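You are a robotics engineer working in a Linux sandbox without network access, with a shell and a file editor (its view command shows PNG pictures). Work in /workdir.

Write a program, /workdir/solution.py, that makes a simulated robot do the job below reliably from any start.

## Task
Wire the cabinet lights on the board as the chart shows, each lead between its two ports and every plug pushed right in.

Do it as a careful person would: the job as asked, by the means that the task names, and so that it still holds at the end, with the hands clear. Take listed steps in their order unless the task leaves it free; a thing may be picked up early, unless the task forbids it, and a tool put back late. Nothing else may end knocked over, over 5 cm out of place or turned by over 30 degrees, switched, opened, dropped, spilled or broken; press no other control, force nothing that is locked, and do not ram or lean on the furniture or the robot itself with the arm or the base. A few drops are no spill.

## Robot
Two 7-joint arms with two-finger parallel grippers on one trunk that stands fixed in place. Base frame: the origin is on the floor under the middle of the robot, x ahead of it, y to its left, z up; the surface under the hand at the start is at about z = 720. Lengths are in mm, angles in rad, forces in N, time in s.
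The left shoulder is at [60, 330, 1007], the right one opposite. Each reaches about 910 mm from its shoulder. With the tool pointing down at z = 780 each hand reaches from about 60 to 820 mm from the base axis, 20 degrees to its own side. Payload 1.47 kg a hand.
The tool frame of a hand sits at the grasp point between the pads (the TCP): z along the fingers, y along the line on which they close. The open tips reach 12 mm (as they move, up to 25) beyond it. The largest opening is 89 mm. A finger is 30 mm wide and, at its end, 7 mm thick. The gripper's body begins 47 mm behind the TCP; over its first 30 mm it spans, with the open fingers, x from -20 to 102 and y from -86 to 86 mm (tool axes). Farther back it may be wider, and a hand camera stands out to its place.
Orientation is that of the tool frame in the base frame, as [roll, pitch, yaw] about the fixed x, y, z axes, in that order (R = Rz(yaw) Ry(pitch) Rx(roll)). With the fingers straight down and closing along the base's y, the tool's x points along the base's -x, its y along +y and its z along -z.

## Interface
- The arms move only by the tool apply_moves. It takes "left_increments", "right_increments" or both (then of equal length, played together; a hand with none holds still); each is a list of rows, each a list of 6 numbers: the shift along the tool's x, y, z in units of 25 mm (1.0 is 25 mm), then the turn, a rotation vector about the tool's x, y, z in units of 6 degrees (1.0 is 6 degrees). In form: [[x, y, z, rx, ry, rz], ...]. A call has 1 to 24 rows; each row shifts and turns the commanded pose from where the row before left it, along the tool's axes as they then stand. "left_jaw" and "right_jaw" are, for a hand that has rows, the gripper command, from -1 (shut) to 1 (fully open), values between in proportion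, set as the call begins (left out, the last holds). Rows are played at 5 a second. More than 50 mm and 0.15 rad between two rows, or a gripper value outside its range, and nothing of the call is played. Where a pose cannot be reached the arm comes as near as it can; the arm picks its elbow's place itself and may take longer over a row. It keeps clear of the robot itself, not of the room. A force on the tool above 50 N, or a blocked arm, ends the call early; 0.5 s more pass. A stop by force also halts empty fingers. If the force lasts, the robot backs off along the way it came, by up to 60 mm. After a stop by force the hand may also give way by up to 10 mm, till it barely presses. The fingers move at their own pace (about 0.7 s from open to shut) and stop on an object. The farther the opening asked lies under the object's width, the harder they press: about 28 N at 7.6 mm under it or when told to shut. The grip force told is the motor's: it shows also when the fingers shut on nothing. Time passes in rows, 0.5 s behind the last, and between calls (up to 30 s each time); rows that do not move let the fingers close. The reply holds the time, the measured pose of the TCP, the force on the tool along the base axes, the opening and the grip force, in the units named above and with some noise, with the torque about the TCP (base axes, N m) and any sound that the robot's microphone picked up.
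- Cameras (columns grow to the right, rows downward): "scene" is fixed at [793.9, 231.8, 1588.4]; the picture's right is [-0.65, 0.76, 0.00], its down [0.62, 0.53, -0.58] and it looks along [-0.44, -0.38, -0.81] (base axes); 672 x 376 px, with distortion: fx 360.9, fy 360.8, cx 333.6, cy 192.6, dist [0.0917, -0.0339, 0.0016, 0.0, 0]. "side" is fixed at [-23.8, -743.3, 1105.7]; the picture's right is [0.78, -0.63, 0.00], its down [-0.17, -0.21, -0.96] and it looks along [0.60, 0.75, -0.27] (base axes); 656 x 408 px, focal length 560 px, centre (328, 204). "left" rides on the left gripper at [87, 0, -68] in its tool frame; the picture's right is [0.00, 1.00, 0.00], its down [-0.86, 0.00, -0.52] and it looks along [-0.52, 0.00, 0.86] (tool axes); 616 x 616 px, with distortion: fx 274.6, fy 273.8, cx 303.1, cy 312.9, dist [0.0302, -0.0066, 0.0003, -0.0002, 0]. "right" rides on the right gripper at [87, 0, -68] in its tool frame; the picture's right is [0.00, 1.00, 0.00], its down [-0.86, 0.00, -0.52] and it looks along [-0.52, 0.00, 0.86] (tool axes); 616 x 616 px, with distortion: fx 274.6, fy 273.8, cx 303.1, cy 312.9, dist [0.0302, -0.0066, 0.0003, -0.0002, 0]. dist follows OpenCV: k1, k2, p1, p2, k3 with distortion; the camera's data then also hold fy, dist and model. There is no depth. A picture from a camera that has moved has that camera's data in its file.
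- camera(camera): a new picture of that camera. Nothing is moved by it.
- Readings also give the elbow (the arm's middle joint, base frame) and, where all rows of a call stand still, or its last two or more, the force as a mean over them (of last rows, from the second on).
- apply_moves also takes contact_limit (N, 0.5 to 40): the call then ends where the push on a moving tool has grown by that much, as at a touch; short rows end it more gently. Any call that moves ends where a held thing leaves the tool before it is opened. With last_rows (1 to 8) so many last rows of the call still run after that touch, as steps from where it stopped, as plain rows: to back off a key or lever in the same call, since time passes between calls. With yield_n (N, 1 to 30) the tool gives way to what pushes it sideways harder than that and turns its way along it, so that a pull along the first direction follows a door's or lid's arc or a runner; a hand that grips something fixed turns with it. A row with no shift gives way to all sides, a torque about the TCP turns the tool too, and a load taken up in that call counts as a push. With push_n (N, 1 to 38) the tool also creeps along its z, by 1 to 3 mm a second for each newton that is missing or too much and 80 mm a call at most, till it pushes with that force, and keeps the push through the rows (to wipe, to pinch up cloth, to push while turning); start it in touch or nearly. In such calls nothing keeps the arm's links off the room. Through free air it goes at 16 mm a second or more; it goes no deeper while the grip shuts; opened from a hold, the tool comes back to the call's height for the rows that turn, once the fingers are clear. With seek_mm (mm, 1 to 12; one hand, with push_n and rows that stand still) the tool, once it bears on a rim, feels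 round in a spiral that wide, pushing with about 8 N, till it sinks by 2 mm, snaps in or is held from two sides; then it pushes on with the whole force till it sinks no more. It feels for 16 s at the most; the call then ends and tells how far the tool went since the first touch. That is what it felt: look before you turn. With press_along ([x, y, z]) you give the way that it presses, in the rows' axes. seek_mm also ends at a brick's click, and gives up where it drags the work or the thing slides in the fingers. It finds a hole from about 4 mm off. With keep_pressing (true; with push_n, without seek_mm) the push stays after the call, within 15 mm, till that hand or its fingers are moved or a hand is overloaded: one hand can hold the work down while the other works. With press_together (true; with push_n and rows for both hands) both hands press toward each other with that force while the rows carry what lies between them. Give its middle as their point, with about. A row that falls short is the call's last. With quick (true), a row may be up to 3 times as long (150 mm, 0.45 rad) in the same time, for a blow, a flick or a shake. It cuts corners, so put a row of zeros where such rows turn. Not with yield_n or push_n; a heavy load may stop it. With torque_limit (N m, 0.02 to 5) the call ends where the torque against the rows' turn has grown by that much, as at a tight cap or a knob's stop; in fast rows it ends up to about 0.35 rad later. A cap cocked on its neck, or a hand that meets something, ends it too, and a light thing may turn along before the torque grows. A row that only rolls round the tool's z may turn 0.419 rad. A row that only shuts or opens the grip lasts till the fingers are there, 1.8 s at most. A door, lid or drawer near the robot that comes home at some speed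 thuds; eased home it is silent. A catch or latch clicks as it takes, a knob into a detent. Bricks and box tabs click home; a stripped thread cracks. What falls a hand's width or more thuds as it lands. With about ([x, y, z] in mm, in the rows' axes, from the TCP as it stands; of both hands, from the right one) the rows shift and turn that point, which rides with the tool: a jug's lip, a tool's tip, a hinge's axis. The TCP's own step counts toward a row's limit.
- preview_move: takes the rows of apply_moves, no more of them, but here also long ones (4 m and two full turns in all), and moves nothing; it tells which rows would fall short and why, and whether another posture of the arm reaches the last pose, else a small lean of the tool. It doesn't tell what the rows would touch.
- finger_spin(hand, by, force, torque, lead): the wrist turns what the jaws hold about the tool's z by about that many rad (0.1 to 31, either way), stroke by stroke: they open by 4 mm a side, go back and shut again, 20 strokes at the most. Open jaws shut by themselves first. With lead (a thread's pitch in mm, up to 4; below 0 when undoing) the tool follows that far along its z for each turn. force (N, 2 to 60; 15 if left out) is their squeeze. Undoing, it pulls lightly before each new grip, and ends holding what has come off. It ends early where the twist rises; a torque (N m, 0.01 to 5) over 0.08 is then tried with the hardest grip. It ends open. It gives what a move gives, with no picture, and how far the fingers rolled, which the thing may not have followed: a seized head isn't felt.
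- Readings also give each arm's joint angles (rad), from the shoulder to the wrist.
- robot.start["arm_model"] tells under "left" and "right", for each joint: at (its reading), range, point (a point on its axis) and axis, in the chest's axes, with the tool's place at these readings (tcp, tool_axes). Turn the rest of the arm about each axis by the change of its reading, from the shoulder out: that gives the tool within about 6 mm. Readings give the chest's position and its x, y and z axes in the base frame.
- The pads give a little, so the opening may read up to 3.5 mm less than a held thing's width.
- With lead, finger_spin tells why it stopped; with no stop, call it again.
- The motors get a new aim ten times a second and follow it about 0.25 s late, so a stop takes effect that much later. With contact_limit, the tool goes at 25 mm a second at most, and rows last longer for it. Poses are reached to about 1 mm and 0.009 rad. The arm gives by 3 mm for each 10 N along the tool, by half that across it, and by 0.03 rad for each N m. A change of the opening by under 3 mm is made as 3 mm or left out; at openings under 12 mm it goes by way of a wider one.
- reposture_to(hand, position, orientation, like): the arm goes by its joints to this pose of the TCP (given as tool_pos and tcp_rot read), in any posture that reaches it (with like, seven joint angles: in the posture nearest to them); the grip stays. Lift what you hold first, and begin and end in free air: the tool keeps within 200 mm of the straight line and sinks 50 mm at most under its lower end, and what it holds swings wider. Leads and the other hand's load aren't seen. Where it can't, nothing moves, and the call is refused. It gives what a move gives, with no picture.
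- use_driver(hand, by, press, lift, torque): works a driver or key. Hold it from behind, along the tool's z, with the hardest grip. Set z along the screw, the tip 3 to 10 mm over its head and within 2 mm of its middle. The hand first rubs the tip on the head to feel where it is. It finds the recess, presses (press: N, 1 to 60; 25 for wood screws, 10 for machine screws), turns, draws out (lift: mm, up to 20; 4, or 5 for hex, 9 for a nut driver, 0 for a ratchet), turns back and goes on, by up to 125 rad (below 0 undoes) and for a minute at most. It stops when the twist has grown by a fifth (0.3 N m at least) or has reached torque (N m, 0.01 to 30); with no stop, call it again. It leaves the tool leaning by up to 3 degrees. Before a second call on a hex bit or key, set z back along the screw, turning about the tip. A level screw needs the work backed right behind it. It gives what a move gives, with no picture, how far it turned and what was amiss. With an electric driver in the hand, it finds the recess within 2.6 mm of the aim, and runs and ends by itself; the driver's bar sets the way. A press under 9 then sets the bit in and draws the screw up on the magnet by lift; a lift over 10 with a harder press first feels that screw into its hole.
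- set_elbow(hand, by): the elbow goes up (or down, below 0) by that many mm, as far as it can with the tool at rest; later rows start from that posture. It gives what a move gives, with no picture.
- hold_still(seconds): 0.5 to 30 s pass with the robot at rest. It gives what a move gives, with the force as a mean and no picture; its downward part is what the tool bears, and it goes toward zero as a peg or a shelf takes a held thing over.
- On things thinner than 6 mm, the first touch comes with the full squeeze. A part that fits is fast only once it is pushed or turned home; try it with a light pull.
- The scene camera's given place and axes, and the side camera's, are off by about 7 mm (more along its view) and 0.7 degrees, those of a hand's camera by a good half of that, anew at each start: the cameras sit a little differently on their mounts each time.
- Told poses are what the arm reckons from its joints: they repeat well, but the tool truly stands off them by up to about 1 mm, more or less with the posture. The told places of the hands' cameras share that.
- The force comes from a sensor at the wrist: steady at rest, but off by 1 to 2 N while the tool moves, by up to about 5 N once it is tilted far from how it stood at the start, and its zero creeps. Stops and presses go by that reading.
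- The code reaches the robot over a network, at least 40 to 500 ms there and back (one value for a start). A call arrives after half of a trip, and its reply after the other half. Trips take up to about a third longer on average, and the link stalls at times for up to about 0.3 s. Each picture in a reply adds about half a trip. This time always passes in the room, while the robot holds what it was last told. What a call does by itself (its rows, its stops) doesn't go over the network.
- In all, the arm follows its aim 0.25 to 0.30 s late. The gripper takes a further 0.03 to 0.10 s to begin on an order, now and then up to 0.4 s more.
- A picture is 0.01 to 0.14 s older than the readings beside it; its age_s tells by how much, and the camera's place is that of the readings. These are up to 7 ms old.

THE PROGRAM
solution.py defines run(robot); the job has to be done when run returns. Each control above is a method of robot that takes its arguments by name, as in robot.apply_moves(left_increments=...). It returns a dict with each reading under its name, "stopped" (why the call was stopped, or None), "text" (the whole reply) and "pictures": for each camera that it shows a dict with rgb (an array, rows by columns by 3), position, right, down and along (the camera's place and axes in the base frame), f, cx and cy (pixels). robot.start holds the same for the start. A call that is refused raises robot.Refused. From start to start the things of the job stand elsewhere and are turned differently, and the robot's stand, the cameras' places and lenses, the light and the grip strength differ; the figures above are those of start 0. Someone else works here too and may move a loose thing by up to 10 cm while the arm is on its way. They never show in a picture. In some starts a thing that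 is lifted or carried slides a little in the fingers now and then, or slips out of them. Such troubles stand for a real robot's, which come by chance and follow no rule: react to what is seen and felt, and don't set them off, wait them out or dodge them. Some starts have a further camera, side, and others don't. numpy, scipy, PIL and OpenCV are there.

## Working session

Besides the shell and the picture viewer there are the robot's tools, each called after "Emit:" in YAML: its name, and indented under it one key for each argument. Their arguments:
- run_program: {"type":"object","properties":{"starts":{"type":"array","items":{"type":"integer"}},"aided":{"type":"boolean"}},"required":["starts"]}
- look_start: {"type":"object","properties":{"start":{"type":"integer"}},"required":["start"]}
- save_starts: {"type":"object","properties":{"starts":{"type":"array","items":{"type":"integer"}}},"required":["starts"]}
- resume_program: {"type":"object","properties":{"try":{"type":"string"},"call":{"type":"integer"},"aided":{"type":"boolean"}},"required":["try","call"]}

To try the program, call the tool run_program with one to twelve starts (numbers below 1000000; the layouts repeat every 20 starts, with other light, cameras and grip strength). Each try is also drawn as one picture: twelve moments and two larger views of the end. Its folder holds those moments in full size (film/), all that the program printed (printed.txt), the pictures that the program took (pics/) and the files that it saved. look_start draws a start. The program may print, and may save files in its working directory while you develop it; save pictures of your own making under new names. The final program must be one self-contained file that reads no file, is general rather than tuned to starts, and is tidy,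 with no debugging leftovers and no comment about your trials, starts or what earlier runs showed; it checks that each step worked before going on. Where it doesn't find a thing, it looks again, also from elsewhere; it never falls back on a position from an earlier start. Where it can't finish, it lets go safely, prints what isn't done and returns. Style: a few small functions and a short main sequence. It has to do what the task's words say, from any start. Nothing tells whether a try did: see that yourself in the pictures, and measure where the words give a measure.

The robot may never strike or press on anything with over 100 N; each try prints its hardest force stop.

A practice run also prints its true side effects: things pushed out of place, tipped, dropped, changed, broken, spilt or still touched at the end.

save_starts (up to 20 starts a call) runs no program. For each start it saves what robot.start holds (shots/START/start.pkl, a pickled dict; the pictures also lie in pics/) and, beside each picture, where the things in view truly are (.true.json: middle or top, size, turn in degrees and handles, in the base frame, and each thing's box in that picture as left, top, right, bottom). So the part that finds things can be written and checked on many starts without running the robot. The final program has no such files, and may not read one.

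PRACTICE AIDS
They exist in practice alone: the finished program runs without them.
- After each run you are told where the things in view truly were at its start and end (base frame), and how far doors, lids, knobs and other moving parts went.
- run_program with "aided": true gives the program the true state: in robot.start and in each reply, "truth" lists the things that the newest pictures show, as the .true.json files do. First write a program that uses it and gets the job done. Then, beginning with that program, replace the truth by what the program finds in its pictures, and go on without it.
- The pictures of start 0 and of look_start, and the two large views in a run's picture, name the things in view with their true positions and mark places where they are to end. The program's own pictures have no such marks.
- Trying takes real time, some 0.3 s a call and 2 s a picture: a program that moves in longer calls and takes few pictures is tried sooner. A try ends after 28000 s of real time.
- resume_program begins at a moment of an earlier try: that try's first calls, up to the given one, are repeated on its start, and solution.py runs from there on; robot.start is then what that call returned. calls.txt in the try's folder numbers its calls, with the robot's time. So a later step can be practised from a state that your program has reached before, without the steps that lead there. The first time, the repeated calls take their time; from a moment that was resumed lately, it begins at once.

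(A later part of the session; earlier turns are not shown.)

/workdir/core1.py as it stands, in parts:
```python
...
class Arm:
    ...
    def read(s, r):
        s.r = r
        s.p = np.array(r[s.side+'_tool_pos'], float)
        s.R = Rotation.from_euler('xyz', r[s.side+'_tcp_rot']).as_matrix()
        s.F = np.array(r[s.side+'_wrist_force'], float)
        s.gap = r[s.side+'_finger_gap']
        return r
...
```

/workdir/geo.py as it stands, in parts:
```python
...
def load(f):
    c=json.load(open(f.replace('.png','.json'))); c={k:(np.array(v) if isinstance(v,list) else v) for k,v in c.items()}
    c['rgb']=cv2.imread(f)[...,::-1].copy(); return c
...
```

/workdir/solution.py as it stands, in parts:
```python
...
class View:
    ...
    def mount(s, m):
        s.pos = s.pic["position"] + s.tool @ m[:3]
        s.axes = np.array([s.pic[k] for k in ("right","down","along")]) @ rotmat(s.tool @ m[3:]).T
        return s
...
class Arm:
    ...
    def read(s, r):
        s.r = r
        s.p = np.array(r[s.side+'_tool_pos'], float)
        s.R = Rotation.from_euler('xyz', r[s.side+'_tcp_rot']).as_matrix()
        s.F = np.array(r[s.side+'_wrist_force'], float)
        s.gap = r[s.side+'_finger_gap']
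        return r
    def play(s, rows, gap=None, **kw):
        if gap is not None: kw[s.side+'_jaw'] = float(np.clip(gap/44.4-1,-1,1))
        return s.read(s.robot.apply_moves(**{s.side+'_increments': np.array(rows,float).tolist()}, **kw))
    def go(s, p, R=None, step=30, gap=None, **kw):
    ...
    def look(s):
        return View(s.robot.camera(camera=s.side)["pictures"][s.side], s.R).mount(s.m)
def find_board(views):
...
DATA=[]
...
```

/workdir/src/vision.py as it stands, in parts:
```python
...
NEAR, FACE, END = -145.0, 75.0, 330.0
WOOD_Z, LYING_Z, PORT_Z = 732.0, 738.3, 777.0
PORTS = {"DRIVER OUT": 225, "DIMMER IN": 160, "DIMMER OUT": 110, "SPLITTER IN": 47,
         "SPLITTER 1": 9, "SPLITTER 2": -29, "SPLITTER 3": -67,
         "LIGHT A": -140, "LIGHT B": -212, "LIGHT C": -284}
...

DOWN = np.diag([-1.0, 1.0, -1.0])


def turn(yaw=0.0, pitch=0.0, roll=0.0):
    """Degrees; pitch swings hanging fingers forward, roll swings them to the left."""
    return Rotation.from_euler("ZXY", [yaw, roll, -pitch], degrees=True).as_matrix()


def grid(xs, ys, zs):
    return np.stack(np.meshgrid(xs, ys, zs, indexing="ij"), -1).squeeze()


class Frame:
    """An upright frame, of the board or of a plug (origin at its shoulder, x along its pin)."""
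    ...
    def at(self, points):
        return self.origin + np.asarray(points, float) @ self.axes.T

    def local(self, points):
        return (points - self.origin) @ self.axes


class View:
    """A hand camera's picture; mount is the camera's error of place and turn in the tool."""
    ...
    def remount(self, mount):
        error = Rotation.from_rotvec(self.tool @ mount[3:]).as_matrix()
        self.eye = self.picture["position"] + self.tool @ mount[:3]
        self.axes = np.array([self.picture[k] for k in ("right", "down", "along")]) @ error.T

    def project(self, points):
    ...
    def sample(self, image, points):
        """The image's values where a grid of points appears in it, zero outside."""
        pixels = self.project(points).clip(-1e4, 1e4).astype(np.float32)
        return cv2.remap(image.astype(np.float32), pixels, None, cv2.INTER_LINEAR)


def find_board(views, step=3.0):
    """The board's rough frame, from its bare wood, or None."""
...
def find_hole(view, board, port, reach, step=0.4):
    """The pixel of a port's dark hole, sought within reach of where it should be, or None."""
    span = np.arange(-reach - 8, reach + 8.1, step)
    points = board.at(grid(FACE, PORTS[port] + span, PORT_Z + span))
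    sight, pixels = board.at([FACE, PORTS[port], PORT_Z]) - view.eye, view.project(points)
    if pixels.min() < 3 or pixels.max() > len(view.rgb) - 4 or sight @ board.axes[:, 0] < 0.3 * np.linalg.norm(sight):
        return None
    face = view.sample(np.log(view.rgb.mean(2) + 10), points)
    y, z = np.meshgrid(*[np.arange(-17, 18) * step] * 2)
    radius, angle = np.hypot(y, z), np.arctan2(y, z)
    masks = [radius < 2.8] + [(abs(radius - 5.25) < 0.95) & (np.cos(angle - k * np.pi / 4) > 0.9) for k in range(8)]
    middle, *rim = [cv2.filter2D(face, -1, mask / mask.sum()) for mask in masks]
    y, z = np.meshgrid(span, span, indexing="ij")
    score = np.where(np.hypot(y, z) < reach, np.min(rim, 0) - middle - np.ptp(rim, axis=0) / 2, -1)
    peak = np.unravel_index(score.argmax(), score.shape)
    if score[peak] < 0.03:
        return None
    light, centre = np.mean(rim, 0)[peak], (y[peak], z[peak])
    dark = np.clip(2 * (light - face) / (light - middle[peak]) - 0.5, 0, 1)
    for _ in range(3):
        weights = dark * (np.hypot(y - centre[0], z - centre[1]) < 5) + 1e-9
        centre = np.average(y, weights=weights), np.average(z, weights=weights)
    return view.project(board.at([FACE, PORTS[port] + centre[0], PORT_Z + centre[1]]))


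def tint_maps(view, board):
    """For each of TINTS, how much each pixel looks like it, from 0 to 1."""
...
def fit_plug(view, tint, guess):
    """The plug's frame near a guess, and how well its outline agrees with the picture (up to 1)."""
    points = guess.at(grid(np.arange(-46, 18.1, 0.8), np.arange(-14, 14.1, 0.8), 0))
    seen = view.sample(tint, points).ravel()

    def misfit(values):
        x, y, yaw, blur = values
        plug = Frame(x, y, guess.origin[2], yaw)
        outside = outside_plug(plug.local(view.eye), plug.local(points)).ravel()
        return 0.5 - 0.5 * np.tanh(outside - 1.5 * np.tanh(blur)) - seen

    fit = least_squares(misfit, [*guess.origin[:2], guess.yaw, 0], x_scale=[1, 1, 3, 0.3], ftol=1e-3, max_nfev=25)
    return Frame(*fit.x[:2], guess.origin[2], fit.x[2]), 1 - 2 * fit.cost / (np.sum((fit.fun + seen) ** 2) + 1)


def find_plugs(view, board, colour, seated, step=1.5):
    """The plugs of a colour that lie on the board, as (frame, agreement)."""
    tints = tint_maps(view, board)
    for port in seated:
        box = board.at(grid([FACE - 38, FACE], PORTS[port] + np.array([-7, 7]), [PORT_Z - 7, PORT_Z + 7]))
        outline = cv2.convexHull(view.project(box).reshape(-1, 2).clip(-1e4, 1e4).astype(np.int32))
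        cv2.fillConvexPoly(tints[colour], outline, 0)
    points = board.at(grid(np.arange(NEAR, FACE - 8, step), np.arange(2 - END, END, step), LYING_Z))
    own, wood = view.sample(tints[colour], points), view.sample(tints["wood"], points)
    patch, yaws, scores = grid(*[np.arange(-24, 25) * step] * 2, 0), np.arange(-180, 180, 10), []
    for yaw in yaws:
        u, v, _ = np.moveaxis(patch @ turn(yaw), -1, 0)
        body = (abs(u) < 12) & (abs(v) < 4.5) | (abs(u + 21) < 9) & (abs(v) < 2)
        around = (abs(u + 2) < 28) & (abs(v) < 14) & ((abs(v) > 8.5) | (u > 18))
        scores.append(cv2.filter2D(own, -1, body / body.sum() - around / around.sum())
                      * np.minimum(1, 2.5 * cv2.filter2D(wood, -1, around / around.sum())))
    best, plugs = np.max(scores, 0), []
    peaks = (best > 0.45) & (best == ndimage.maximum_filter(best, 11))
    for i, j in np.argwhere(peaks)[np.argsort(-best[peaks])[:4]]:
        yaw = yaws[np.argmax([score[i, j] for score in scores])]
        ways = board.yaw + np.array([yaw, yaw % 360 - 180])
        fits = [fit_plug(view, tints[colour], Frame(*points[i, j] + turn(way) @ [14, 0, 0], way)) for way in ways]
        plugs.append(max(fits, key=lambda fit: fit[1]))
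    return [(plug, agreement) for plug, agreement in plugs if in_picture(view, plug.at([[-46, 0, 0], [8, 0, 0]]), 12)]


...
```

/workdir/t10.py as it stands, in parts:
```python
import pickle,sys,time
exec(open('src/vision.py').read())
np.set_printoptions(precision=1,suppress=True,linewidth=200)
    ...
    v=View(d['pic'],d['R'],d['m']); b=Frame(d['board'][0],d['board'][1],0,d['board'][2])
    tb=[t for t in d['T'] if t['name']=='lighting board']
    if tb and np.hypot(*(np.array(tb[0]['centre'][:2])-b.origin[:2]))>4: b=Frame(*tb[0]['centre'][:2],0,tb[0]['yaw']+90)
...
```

```bash
cd /workdir && python - <<'E'
s=open('src/vision.py').read()
s=s.replace("np.arange(-46, 11, 0.8)","np.arange(-46, 18.1, 0.8)")
s=s.replace("np.arange(NEAR, FACE, step), np.arange(-END - 5, END + 5, step)","np.arange(NEAR, FACE - 8, step), np.arange(2 - END, END, step)")
s=s.replace("peaks = (best > 0.6)","peaks = (best > 0.45)")
open('src/vision.py','w').write(s)
E
python t10.py ds/a.pkl 2 | head -36
```

```text
0.4144470805213565
red 32 score% [85.  86.7 95.6] u [-14.4 -14.2 -13.1 -12.4 -12. ] v [-1.4 -0.   2.6] yaw [-3.7 -3.6  0.3  1.   1.3]
yellow 75 score% [85.5 89.9 95.5] u [-15.4 -14.7 -13.5 -12.3 -11.3] v [-1.8 -0.1  2.5] yaw [-4.2 -3.7  0.1  1.4  3.9]
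black 101 score% [80.9 84.5 90.8] u [-18.9 -17.3 -15.5 -14.1 -13.4] v [-2.4 -0.4  2.6] yaw [-2.7 -1.5  0.1  2.4  3. ]
green 99 score% [96.1 96.3 97.1] u [-15.7 -15.1 -13.9 -12.7 -12.5] v [-2.  -0.5  1.3] yaw [-2.  -0.8 -0.1  0.6  0.7]
blue 80 score% [93.7 95.2 96.8] u [-15.8 -15.6 -13.9 -12.8 -12.5] v [-1.7 -0.2  1.2] yaw [-1.4 -1.2 -0.2  0.3  0.7]
4 red miss 0 0 0 0 204.51 550.16 261.83 survey
12 green miss 0 0 0 0 185.37 508.05 94.66 survey
26 yellow miss 0 0 0 0 177.6 491.26 254.65 survey
26 green miss 0 0 0 0 192.7 68.87 252.11 survey
34 green miss 0 0 0 0 187.05 504.86 94.45 survey
48 red miss 0 0 0 0 201.09 555.89 247.02 survey
48 yellow miss 0 0 0 0 177.6 477.63 247.77 survey
56 green miss 0 0 0 0 179.41 506.02 90.05 survey
68 yellow miss 0 0 0 0 178.37 554.84 86.99 survey
70 yellow miss 0 0 0 0 162.98 502.24 245.26 survey
78 green miss 0 0 0 0 180.33 512.49 85.81 survey
90 yellow miss 0 0 0 0 180.96 533.48 109.46 survey
112 yellow miss 0 0 0 0 187.69 529.95 104.69 survey
178 yellow false 0.76 60.73 7.0 -10.12 0 107.97 348.99 find yellow
184 yellow false 0.8 63.36 76.27 -3.95 0 140.84 350.87 find red
184 yellow false 0.76 64.44 -1.49 -2.33 0 65.54 356.16 find red
184 yellow false 0.66 63.76 -1.0 -1.05 0 65.61 355.67 find red
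184 yellow false 0.73 62.65 76.51 -3.54 0 140.76 350.36 find red
190 red false 0.64 67.46 117.58 -9.22 0 119.01 357.42 find red
190 yellow false 0.66 65.68 59.71 -8.9 0 61.75 359.23 find red
190 yellow false 0.76 67.31 58.57 -9.56 0 61.63 360.38 find red
196 yellow false 0.75 57.07 111.55 3.84 0 312.2 310.14 end
196 yellow false 0.78 57.8 38.32 3.69 0 258.45 312.77 end
```

```bash
cd /workdir && cat > t12.py <<'E'
import pickle,sys,time
src=open('src/vision.py').read().replace("    if score[peak] < 0.03:","    global SC; SC=score[peak]\n    if score[peak] < 0.03:")
exec(src)
np.set_printoptions(precision=1,suppress=True,linewidth=200)
D=pickle.load(open('ds/a.pkl','rb')); good=[];bad=[]
for i,d in enumerate(D):
    if d['run'].startswith('3/') or d['tag'] in('pushed','held','pulled'): continue
    v=View(d['pic'],d['R'],d['m']); tb=[t for t in d['T'] if t['name']=='lighting board']
    if not tb: continue
    b=Frame(*tb[0]['centre'][:2],0,tb[0]['yaw']+90)
    C=[b.local(np.array(t['centre'])) for t in d['T'] if 'plug' in t['name']]
    free=[p for p in PORTS if not any(np.linalg.norm(c-[60,PORTS[p],777])<8 for c in C)]
    out=[]
    for p in free:
        SC=None; uv=find_hole(v,b,p,10)
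        near=d['tag']=='before' and abs(b.local(d['p'])[1]-PORTS[p])<10
        if uv is None:
            if near: out.append((p,'NONE',SC))
            continue
        f=least_squares(lambda x:v.project(b.at([FACE+x[0],PORTS[p]+x[1],PORT_Z]))-uv,[0,0]).x
        (good if abs(f[0])<4 and abs(f[1])<2.5 else bad).append((round(float(SC),2),i,d['tag'],p,f))
        if near: out.append((p,round(float(SC),2),f))
    if out: print(i,out)
print(np.percentile([g[0] for g in good],[0,2,5,25,50])*100,len(good))
for x in bad[:25]: print(x)
E
python t12.py
```

```text
135 [('LIGHT C', 'NONE', np.float32(-0.063506365))]
145 [('LIGHT B', 0.34, array([-1.1,  0.7]))]
151 [('LIGHT A', 0.88, array([0.2, 1.6]))]
187 [('DIMMER IN', 1.33, array([-0.5,  0.6]))]
193 [('DRIVER OUT', 1.22, array([-1.2,  0.5]))]
201 [('LIGHT C', 0.19, array([-1.8,  0.7]))]
207 [('DIMMER IN', 0.65, array([-1.2,  0.2]))]
213 [('LIGHT C', 0.8, array([-2.1, -0.8]))]
219 [('DIMMER IN', 1.01, array([-1.3, -0.4]))]
225 [('LIGHT C', 0.89, array([0.9, 1.4]))]
231 [('DIMMER IN', 0.95, array([-2.2,  0.9]))]
[ 13.   33.   59.6  90.  106. ] 203
(0.15, 157, 'before', 'SPLITTER 2', array([-7.1, -2.7]))
(0.13, 169, 'before', 'SPLITTER IN', array([-1.4,  9.8]))
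```

```bash
cd /workdir && sed -i 's/if score\[peak\] < 0.03:/if score[peak] < 0.2:/' src/vision.py && cat > src/motion.py <<'E'


class Trouble(Exception):
    """A step did not work as it should."""


def rows_between(start, goal, step, swing):
    """Increments that lead straight from one pose (position, axes) to another."""
    shift, spin = goal[0] - start[0], Rotation.from_matrix(start[1].T @ goal[1]).as_rotvec()
    count = int(np.ceil(max(np.linalg.norm(shift) / step, np.linalg.norm(spin) / swing, 1)))
    turned = [start[1] @ Rotation.from_rotvec(spin * k / count).as_matrix() for k in range(count)]
    return [[*(shift @ axes / count / 25), *(np.degrees(spin) / count / 6)] for axes in turned]


class Arm:
    def __init__(self, robot, side):
        self.robot, self.side, self.sign = robot, side, 1 if side == "left" else -1
        self.shoulder, self.mount = np.array([60, 330 * self.sign, 1007]), np.zeros(6)
        self.read(robot.start)

    def read(self, reply):
        self.position = np.array(reply[self.side + "_tool_pos"], float)
        self.axes = Rotation.from_euler("xyz", reply[self.side + "_tcp_rot"]).as_matrix()
        self.force = np.array(reply[self.side + "_wrist_force"], float)
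        self.gap = reply[self.side + "_finger_gap"]
        return reply

    def play(self, rows, gap=None, **options):
        options[self.side + "_increments"] = np.array(rows, float).tolist()
        if gap is not None:
            options[self.side + "_jaw"] = gap / 44.4 - 1
        return self.read(self.robot.apply_moves(**options))

    def move(self, position, axes=None, gap=None, step=35):
        """Through free air; a stop or a shortfall is trouble."""
        goal = position, self.axes if axes is None else axes
        rows = rows_between((self.position, self.axes), goal, step, 0.13)
        for first in range(0, len(rows), 24):
            stopped = self.play(rows[first:first + 24], gap)["stopped"]
            if stopped:
                raise Trouble(stopped)
        if np.linalg.norm(self.position - position) > 6:
            raise Trouble(f"the {self.side} hand fell short")

    def feel(self, position):
        """Slowly, till the place is reached or something is touched."""
        rows = rows_between((self.position, self.axes), (position, self.axes), 4, 0.13)
        self.play(rows[:24], contact_limit=5)

    def nudge(self, shift):
        """Shifts the aim, not the measured pose, so that a force can be built up."""
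        return self.play(rows_between((np.zeros(3), self.axes), (shift, self.axes), 8, 0.13))

    def bear(self, force):
        """Nudges till the tool feels this force; tells whether it does."""
        for _ in range(12):
            excess = self.force - force
            if np.linalg.norm(excess) < 3:
                return True
            if self.nudge(np.clip(excess * GIVE, -5, 5))["stopped"]:
                break
        return False

    def set_gap(self, gap):
        self.play([[0] * 6], gap)

    def holds_plug(self):
        return 9 < self.gap < 15

    def can_follow(self, poses):
        path = [(self.position, self.axes), *poses]
        rows = [row for leg in zip(path, path[1:]) for row in rows_between(*leg, 400, 0.8)]
        reply = self.robot.preview_move(**{self.side + "_increments": np.array(rows).tolist()})
        return "short" not in reply["text"]

    def look(self):
        return View(self.robot.camera(camera=self.side)["pictures"][self.side], self.axes, self.mount)


class Bench:
    """The two arms, where the board stands, and which colour sits in which port."""

    def __init__(self, robot):
        self.arms, self.seated, self.board = [Arm(robot, "left"), Arm(robot, "right")], {}, None

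    def other(self, arm):
        return self.arms[arm is self.arms[0]]

    def pose(self, point, yaw=0, pitch=0, roll=0):
        return self.board.at(point), self.board.axes @ turn(yaw, pitch, roll) @ DOWN

    def holes(self, view, reach):
        found = [(port, find_hole(view, self.board, port, reach)) for port in PORTS if port not in self.seated]
        return [(view, [FACE, PORTS[port], PORT_Z], pixel) for port, pixel in found if pixel is not None]


def go_home(bench, arm):
    """Up and back to where the hand overlooks its half of the board, with the elbow out."""
    position, axes = bench.pose([-40, 230 * arm.sign, 950], 10 * arm.sign, 10)
    if np.linalg.norm(arm.position - position) < 5:
        return
    if arm.position[2] < 860:
        arm.move(np.r_[arm.position[:2], 880])
    angles = Rotation.from_matrix(axes).as_euler("xyz")
    arm.read(arm.robot.reposture_to(hand=arm.side, position=position.tolist(), orientation=angles.tolist(), like=ELBOW_OUT))


def calibrate(bench):
    """Finds the board, and how the hand cameras sit, from the ports' holes seen from many sides."""
    bench.board = find_board([arm.look() for arm in bench.arms])
    if bench.board is None:
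        raise Trouble("the board is not in sight")
    views = []
    for arm in bench.arms:
        go_home(bench, arm)
    for arm in bench.arms:
        for x, y, z, yaw, pitch, roll in SURVEY:
            arm.move(*bench.pose([x, y * arm.sign, z], yaw * arm.sign, pitch, roll * arm.sign), gap=OPEN)
            views.append((arm, arm.look()))
        go_home(bench, arm)

    def misfit(values):
        bench.board = Frame(*values[:4])
        bench.arms[0].mount, bench.arms[1].mount = values[4:].reshape(2, 6)
        for arm, view in views:
            view.remount(arm.mount)
        errors = [view.project(bench.board.at(hole)) - pixel for view, hole, pixel in holes]
        return np.concatenate([values[2:3] / 2, values[4:] / np.repeat([10, 0.02] * 2, 3), *errors])

    values = np.r_[bench.board.origin, bench.board.yaw, np.zeros(12)]
    for reach in (18, 5):
        holes = [hole for _, view in views for hole in bench.holes(view, reach)]
        values = least_squares(misfit, values, loss="cauchy", x_scale="jac").x
        errors = abs(misfit(values)[13:])
    if len(holes) < 30 or np.percentile(errors, 80) > 1:
        raise Trouble("the ports' holes do not fit together")


def track_board(bench, views, reach=10):
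    """Follows the board by the free holes in these views; tells how many were seen."""
    holes, old = [hole for view in views for hole in bench.holes(view, reach)], bench.board

    def misfit(values):
        board = Frame(*values[:2], old.origin[2], values[2])
        return np.concatenate([[values[2] - old.yaw], *(view.project(board.at(hole)) - pixel for view, hole, pixel in holes)])

    if holes:
        x, y, yaw = least_squares(misfit, [*old.origin[:2], old.yaw], loss="soft_l1").x
        bench.board = Frame(x, y, old.origin[2], yaw)
    return len(holes)


def overview(bench):
    """Both hands' views of the whole board, whose frame is brought up to date."""
    for arm in bench.arms:
        go_home(bench, arm)
    views = [arm.look() for arm in bench.arms]
    rough, ends = find_board(views), [[0, -END, 0], [0, END, 0]]
    if rough is None:
        raise Trouble("the board is not in sight")
    if abs(rough.at(ends) - bench.board.at(ends)).max() > 12:
        bench.board = Frame(*rough.origin[:2], bench.board.origin[2], rough.yaw)
        track_board(bench, views, 15)
    return views


def lying_plugs(bench, views, colour):
    return [plug for view in views for plug, agreement in find_plugs(view, bench.board, colour, bench.seated) if agreement > 0.78]


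def choose_plug(bench, views, colour):
    """The rightmost loose plug of a colour; if none shows from afar, the board is searched from nearer."""
    plugs = lying_plugs(bench, views, colour)
    for y in (-250, -150, -50, 50, 150, 250):
        if plugs:
            break
        arm = bench.arms[y < 0]
        arm.move(*bench.pose([10, y, 880], pitch=10), gap=88)
        plugs = lying_plugs(bench, [arm.look()], colour)
        go_home(bench, arm)
    if not plugs:
        raise Trouble(f"no loose {colour} plug is in sight")
    return min(plugs, key=lambda plug: bench.board.local(plug.origin)[1])


class Grip:
    """How a hand holds a plug: by the body, from above, with the fingers pitched forward."""

    def __init__(self, arm, pitch, roll):
        self.arm, self.roll, self.axes = arm, roll, turn(pitch=pitch) @ DOWN
        tips = np.array([-18.5, 0, WOOD_Z + 1.2 + 15 * np.sin(np.radians(pitch)) - LYING_Z])
        self.offset = tips - FINGER * self.axes[:, 2]

    def pose(self, plug, shift=(0, 0, 0), rolled=False):
        axes = plug.axes @ turn(roll=self.roll * rolled)
        return plug.at(shift) + axes @ self.offset, axes @ self.axes


def plan_grip(bench, plug, goal):
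    """The hand and its tilt that take a plug to its goal with the least stretch."""
    def path(grip):
        return [grip.pose(plug, [0, 0, 60]), grip.pose(plug), grip.pose(plug, [0, 0, 60]),
                grip.pose(goal, [-30, 0, 30], True), grip.pose(goal, [15, 0, 0], True)]

    def cost(grip):
        reaches = [np.linalg.norm(p - 247 * axes[:, 2] - grip.arm.shoulder) for p, axes in path(grip)]
        tilt = np.degrees(np.arcsin(grip.axes[0, 2])) + abs(grip.roll) / 2
        return max(0, max(reaches) - 690) + tilt + reaches[-1] / 8 - grip.arm.sign * (plug.yaw - goal.yaw) / 4

    rolls = (0, 12, 24) if goal.origin[2] > LYING_Z + 10 else (0,)
    grips = [Grip(arm, pitch, -arm.sign * roll) for arm, pitch, roll in product(bench.arms, (7, 15), rolls)]
    for grip in sorted(grips, key=cost):
        if grip.arm.can_follow(path(grip)):
            return grip
    raise Trouble("neither hand can carry the plug there")


def pick_up(bench, grip, plug, colour):
    """Lines up over the plug, looking till it stays put, and lifts it. Returns where it lay."""
    arm = grip.arm
    for _ in range(4):
        arm.move(*grip.pose(plug, [0, 0, 65]), gap=OPEN)
        view, aimed = arm.look(), plug
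        track_board(bench, [view])
        plug = min(lying_plugs(bench, [view], colour), key=lambda p: np.linalg.norm(p.origin - aimed.origin), default=None)
        if plug is None or np.linalg.norm(plug.origin - aimed.origin) > 25:
            raise Trouble(f"the {colour} plug is no longer where it was")
        if np.linalg.norm(plug.at([-30, 0, 0]) - aimed.at([-30, 0, 0])) < 6:
            break
    arm.move(*grip.pose(plug, [0, 0, 14]), step=15)
    arm.feel(grip.pose(plug)[0])
    arm.set_gap(0)
    offset = plug.local(arm.position) * [1, 0, 1]
    if not arm.holds_plug() or offset[2] > grip.offset[2] + 3:
        arm.set_gap(OPEN)
        raise Trouble(f"the {colour} plug was not gripped well")
    grip.offset = offset
    arm.move(*grip.pose(plug, [0, 0, CARRY_Z - LYING_Z]), step=20)
    return plug


def lay_down(grip, spot):
    grip.arm.move(*grip.pose(spot, [0, 0, CARRY_Z - LYING_Z]), step=20)
    grip.arm.move(*grip.pose(spot, [0, 0, 12]), step=20)
    grip.arm.feel(grip.pose(spot)[0])
    grip.arm.set_gap(OPEN)


def hold_board(bench, arm, port, views):
    """Presses on bare wood near the board's edge and pulls against the push to come."""
    woods = [(view, tint_maps(view, bench.board)["wood"]) for view in views]

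    def merit(y):
        patch = bench.board.at(grid(np.arange(-141, -105, 2), y + np.arange(-20, 21, 2), WOOD_Z))
        bare = max(view.sample(wood, patch).mean() for view, wood in woods)
        return bare - abs(y - PORTS[port] - 190 * arm.sign) / 5000

    y = max(PORTS[port] + arm.sign * np.arange(140, 280, 10), key=merit)
    reach = np.linalg.norm((bench.board.at([-125, y, 0]) - arm.shoulder)[:2])
    axes = bench.pose([0, 0, 0], pitch=np.interp(reach, [400, 650], [-12, 5]))[1]
    touching = bench.board.at([-125, y, WOOD_Z]) - FINGER * axes[:, 2]
    arm.move(touching + [0, 0, 90], axes, gap=0)
    arm.move(touching + [0, 0, 7], axes, step=20)
    return arm.force.copy()


def push_home(bench, grip, socket):
    """Pushes straight, giving way to side forces, till the plug snaps in; tells whether it did."""
    arm, idle, snapped = grip.arm, grip.arm.force.copy(), False
    for _ in range(25):
        back, side, up = (arm.force - idle) @ socket.axes
        short = socket.local(grip.pose(socket, rolled=True)[0] - arm.position + socket.origin)[0]
        if -back > (14 if short > 7 else 42) or short < -12:
            break
        reply = arm.nudge(socket.axes @ [2, side * GIVE[1], up * GIVE[2] + 0.4 * (back < -1.5)])
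        snapped = "snap" in reply["text"]
        if snapped or reply["stopped"]:
            break
    arm.bear(idle)
    return snapped


def plug_in(bench, grip, port, views):
    arm, holder = grip.arm, bench.other(grip.arm)

    def socket():
        return Frame(*bench.board.at([FACE, PORTS[port], PORT_Z]), bench.board.yaw)

    arm.move(*grip.pose(socket(), [-32, 0, CARRY_Z - PORT_Z], True), step=20)
    arm.move(*grip.pose(socket(), [-20, 0, 0], True), step=15)
    idle = hold_board(bench, holder, port, views)
    try:
        if not holder.bear(idle + bench.board.axes @ HOLD):
            raise Trouble("the board could not be held")
        track_board(bench, [arm.look()])
        arm.move(*grip.pose(socket(), [-12, 0, 0], True))
        if not arm.holds_plug() or not push_home(bench, grip, socket()):
            arm.nudge(socket().axes @ [-30, 0, 0])
            raise Trouble(f"the plug did not snap into {port}")
        arm.set_gap(OPEN)
    finally:
        holder.bear(idle)


def carry(bench, colour, port):
    """Takes the next loose plug of a colour to its port, or aside if the port is None."""
    views = overview(bench)
    plug = choose_plug(bench, views, colour)
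    point = ASIDE if port is None else [FACE, PORTS[port], PORT_Z]
    goal = Frame(*bench.board.at(point), bench.board.yaw)
    grip = plan_grip(bench, plug, goal)
    try:
        plug = pick_up(bench, grip, plug, colour)
        if port is None:
            lay_down(grip, goal)
        else:
            plug_in(bench, grip, port, views)
            bench.seated[port] = colour
    except Trouble:
        if grip.arm.holds_plug():
            grip.arm.move(np.r_[grip.arm.position[:2], CARRY_Z + grip.offset[2]])
            lay_down(grip, plug)
        raise


def persist(robot, step, *arguments, tries=4):
    for _ in range(tries):
        try:
            step(*arguments)
            return True
        except (Trouble, robot.Refused) as trouble:
            print(f"{step.__name__}: {trouble}")
    return False


def run(robot):
    bench = Bench(robot)
    if not persist(robot, calibrate, bench):
        print("Not done: the board was not found.")
        return
    for colour, port in STEPS:
        persist(robot, carry, bench, colour, port)
    overview(bench)
    missing = [f"{colour} in {port}" for colour, port in STEPS if port and port not in bench.seated]
    print("Not done: " + ", ".join(missing) if missing else "All leads are plugged in.")
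E
python - <<'E'
s=open('/workdir/src/vision.py').read()
s=s.replace('''DOWN = np.diag([-1.0, 1.0, -1.0])
''','''# The chart's wiring, ordered so that no lead is trapped under another. The blue lead's second
# plug waits aside (None) until the green and black leads, which lie inside it, are in.
STEPS = [("blue", "LIGHT C"), ("blue", None), ("green", "LIGHT B"), ("black", "LIGHT A"),
         ("black", "SPLITTER 3"), ("green", "SPLITTER 2"), ("blue", "SPLITTER 1"),
         ("yellow", "SPLITTER IN"), ("yellow", "DIMMER OUT"), ("red", "DIMMER IN"), ("red", "DRIVER OUT")]
ASIDE = (35, -248, LYING_Z)

# The left hand's places for calibrating (x, y, z, yaw, pitch, roll); the right mirrors them.
SURVEY = ((45, 65, 850, -20, 15, 0), (45, 65, 850, 0, 15, -25), (20, 105, 820, 0, 35, 0),
          (45, 135, 850, 0, 15, 25), (50, 135, 850, 30, 15, 0), (70, 165, 860, 0, 0, 0))

DOWN = np.diag([-1.0, 1.0, -1.0])
ELBOW_OUT = [-1.2, 0.6, 1.4, 2.2, -0.5, 1.2, -2.4]
FINGER, OPEN, CARRY_Z = 24.4, 24.0, 805.0
GIVE = np.array([0.35, 0.2, 0.33])  # mm that the arm's aim moves for each newton
HOLD = (10, 0, 30)  # force on the hand that holds the board
''')
open('/workdir/src/vision.py','w').write(s)
E
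cat > src/dev.py <<'E'


# ---- practice logging ----
import pickle, time, traceback
np.set_printoptions(precision=1, suppress=True, linewidth=220)
LOG = open('log.txt', 'w'); DATA = []; STATE = {}
def log(*a): print(*a, file=LOG, flush=True)
def extra(r): return [l[:260] for l in r['text'].split('\n') if l and not l.startswith(('left_', 'right_', 'chest', 'clock')) and 'joints allow' not in l]
def plugs_txt(T, b): return ' '.join(f"{t['name'][:3]}({p[0]:.0f},{p[1]:.0f},{p[2]:.0f};{t['yaw']+90-b.yaw:.0f},{t['tilt']})" for t in T if 'plug' in t['name'] for p in [b.local(np.array(t['centre']))])
class Spy:
    def __init__(s, r): s.r, s.start, s.Refused, s.n = r, r.start, r.Refused, 0
    def __getattr__(s, name):
        def call(**kw):
            r = getattr(s.r, name)(**kw); s.n += 1
            side = kw.get('hand') or kw.get('camera') or ('left' if 'left_increments' in kw else 'right')
            b = STATE['bench'].board or Frame(0, 0, 0, 0)
            if name == 'camera':
                arm = STATE['bench'].arms[side == 'right']; T = r.get('truth', [])
                tb = [t for t in T if t['name'] == 'lighting board']
                log(f'#{s.n} shot {len(DATA)} {side[0]}', 'board', b.origin, round(b.yaw, 2), [(t['centre'][:2], t['yaw'] + 90) for t in tb], plugs_txt(T, b))
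                DATA.append(dict(side=side, tag=STATE.get('tag', ''), p=arm.position, R=arm.axes, gap=arm.gap, m=arm.mount.copy(), pic=r['pictures'][side], T=T, board=(*b.origin[:2], b.yaw), bz=b.origin[2], seated=dict(STATE['bench'].seated)))
            elif name == 'preview_move': log(f'#{s.n} preview', side[0], extra(r))
            else:
                log(f"#{s.n} {r['clock']:.0f}s {name[:3]} {side[0]}", b.local(np.array(r[side + '_tool_pos'])), 'F', np.array(r[side + '_wrist_force']), 'g', r[side + '_finger_gap'], np.array(r[side + '_joint angles']), *extra(r))
            return r
        return call
def spy(name, show=lambda r: ''):
    f = globals()[name]
    def g(*a, **k):
        STATE['tag'] = name
        log('>>', name, *[x for x in a if isinstance(x, str)])
        try: r = f(*a, **k)
        except Exception as e: log('!!', name, repr(e)[:200]); raise
        if show(r) != '': log('<<', name, show(r))
        return r
    g.__name__ = name; globals()[name] = g
def fr(p): b = STATE['bench'].board; return f'{b.local(p.origin)} {p.yaw - b.yaw:.0f}'
for n in 'carry lay_down hold_board plug_in overview calibrate'.split(): spy(n)
spy('push_home', str); spy('choose_plug', fr); spy('pick_up', fr)
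spy('track_board', lambda r: f"{r} {STATE['bench'].board.origin} {STATE['bench'].board.yaw:.2f}")
spy('plan_grip', lambda g: f'{g.arm.side} pitch {np.degrees(np.arcsin(g.axes[0, 2])):.0f} roll {g.roll}')
_Bench = Bench
def Bench(robot): STATE['bench'] = _Bench(robot); return STATE['bench']
_run = run
def run(robot):
    try: _run(Spy(robot))
    except Exception: log(traceback.format_exc()); print(traceback.format_exc()[-600:])
    finally: pickle.dump(DATA, open('data.pkl', 'wb'))
E
cat > build.sh <<'E'
#!/bin/bash
cd /workdir; if [ "$1" = final ]; then cat src/vision.py src/motion.py > solution.py; else cat src/vision.py src/motion.py src/dev.py $1 > solution.py; fi; python -c "import ast;ast.parse(open('solution.py').read())"; wc -l solution.py
E
chmod +x build.sh; ./build.sh; grep -h -o "out of reach.\{0,300\}" runs/*/log.txt runs/*/printed.txt | head -3; grep -rh "preview" runs/*/solution.py | head -3
```

```text
599 solution.py
out of reach, approached as far as the arm can: row 4 (row 4: joint 3, 7 at its end (1 is at the shoulder); short by 9.0 mm and 0.035 rad)', "right joints allow a turn about the tool's z of: [6.283, 0.0]"]
out of reach, approached as far as the arm can: row 1 (row 1: joint 3, 7 at its end (1 is at the shoulder); short by 9.0 mm and 0.017 rad)', "right joints allow a turn about the tool's z of: [6.283, 0.0]"]
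out of reach, approached as far as the arm can: row 2 (row 2: joint 3, 7 at its end (1 is at the shoulder); short by 26.0 mm and 0.035 rad)', "right joints allow a turn about the tool's z of: [6.283, 0.0]"]
```

```bash
cd /workdir && cat > solution.py <<'E'
def run(robot):
    for rows in ([[-4,0,4,0,0,0]], [[-4,0,4,0,0,0],[-20,0,0,0,0,0]], [[0,0,4,0,0,0],[0,0,0,0,0,-8],[0,0,0,0,0,-8],[0,0,0,0,0,-8]]):
        r=robot.preview_move(right_increments=rows)
        print(list(r)[:6], r['stopped'], '|', r['text'][:700])
E
```

```text
(no output)
```

Emit:
run_program:
  starts: [0]

```text
start 0: the program ran to its end; ended at 1 s after 3 calls; force stops 0; side effects: none; picture: runs/007_start0/film.png
truly, at the start (base frame, mm): red lead middle [420.0, 201.0, 735.0]; red plug middle [492.0, 237.0, 738.0], turned -89.0 degrees; red plug middle [493.0, 167.0, 738.0], turned -89.0 degrees; yellow lead middle [422.0, 91.0, 735.0]; yellow plug middle [494.0, 127.0, 738.0], turned -89.0 degrees; yellow plug middle [495.0, 57.0, 738.0], turned -89.0 degrees; blue lead middle [396.0, -300.0, 735.0]; blue plug middle [501.0, -223.0, 738.0], turned -89.0 degrees; blue plug middle [503.0, -373.0, 738.0], turned -89.0 degrees; green lead middle [410.0, -140.0, 735.0]; green plug middle [498.0, -93.0, 738.0], turned -89.0 degrees; green plug middle [500.0, -183.0, 738.0], turned -89.0 degrees; black lead middle [424.0, -19.0, 735.0]; black plug middle [496.0, 17.0, 738.0], turned -89.0 degrees; black plug middle [497.0, -53.0, 738.0], turned -89.0 degrees; lighting board middle [470.0, -69.0, 767.0], turned -89.0 degrees
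truly, at the end (base frame, mm): red lead middle [420.0, 201.0, 735.0]; red plug middle [492.0, 237.0, 738.0], turned -89.0 degrees; red plug middle [493.0, 167.0, 738.0], turned -89.0 degrees; yellow lead middle [422.0, 91.0, 735.0]; yellow plug middle [494.0, 127.0, 738.0], turned -89.0 degrees; yellow plug middle [495.0, 57.0, 738.0], turned -89.0 degrees; blue lead middle [396.0, -300.0, 735.0]; blue plug middle [501.0, -223.0, 738.0], turned -89.0 degrees; blue plug middle [503.0, -373.0, 738.0], turned -89.0 degrees; green lead middle [410.0, -140.0, 735.0]; green plug middle [498.0, -93.0, 738.0], turned -89.0 degrees; green plug middle [500.0, -183.0, 738.0], turned -89.0 degrees; black lead middle [424.0, -19.0, 735.0]; black plug middle [496.0, 17.0, 738.0], turned -89.0 degrees; black plug middle [497.0, -53.0, 738.0], turned -89.0 degrees; lighting board middle [470.0, -69.0, 767.0], turned -89.0 degrees
['stopped', 'text', 'every row is in reach', 'pictures'] None | every row is in reach
['stopped', 'text', 'right hand would fall short', 'pictures'] None | right hand would fall short: row 2 (row 2: joint 1 at its end (1 is at the shoulder); short by 265.0 mm and 0.0 rad; no clear posture reaches the last pose from here)
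['stopped', 'text', 'right hand would fall short', 'pictures'] None | right hand would fall short: row 3, 4 (row 3: joint 2, 7 at its end (1 is at the shoulder); short by 1.0 mm and 0.332 rad; another posture of the arm reaches the last pose)
```

```bash
cd /workdir && sed -i 's/return "short" not in reply\["text"\]/return "fall short" not in reply["text"]/' src/motion.py && ./build.sh
```

```text
599 solution.py
```

Emit:
run_program:
  starts: [0]
  aided: true

```text
start 0: the program ran to its end; ended at 616 s after 521 calls; force stops 0; side effects: none; picture: runs/008_start0/film.png
truly, at the start (base frame, mm): red lead middle [420.0, 201.0, 735.0]; red plug middle [492.0, 237.0, 738.0], turned -89.0 degrees; red plug middle [493.0, 167.0, 738.0], turned -89.0 degrees; yellow lead middle [422.0, 91.0, 735.0]; yellow plug middle [494.0, 127.0, 738.0], turned -89.0 degrees; yellow plug middle [495.0, 57.0, 738.0], turned -89.0 degrees; blue lead middle [396.0, -300.0, 735.0]; blue plug middle [501.0, -223.0, 738.0], turned -89.0 degrees; blue plug middle [503.0, -373.0, 738.0], turned -89.0 degrees; green lead middle [410.0, -140.0, 735.0]; green plug middle [498.0, -93.0, 738.0], turned -89.0 degrees; green plug middle [500.0, -183.0, 738.0], turned -89.0 degrees; black lead middle [424.0, -19.0, 735.0]; black plug middle [496.0, 17.0, 738.0], turned -89.0 degrees; black plug middle [497.0, -53.0, 738.0], turned -89.0 degrees; lighting board middle [470.0, -69.0, 767.0], turned -89.0 degrees
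truly, at the end (base frame, mm): red lead middle [454.0, 123.0, 769.0]; red plug middle [526.0, 157.0, 777.0], turned -89.0 degrees; red plug middle [527.0, 92.0, 777.0], turned -89.0 degrees; yellow lead middle [456.0, 10.0, 768.0]; yellow plug middle [528.0, 43.0, 777.0], turned -90.0 degrees; yellow plug middle [528.0, -21.0, 777.0], turned -89.0 degrees; blue lead middle [454.0, -207.0, 764.0]; blue plug middle [530.0, -59.0, 777.0], turned -87.0 degrees; blue plug middle [536.0, -351.0, 777.0], turned -91.0 degrees; green lead middle [455.0, -190.0, 760.0]; green plug middle [530.0, -97.0, 777.0], turned -88.0 degrees; green plug middle [534.0, -279.0, 777.0], turned -91.0 degrees; black lead middle [461.0, -173.0, 764.0]; black plug middle [532.0, -135.0, 777.0], turned -89.0 degrees; black plug middle [532.0, -208.0, 777.0], turned -89.0 degrees; lighting board middle [469.0, -69.0, 767.0], turned -89.0 degrees
carry: the black plug is no longer where it was
carry: the black plug is no longer where it was
All leads are plugged in.
```

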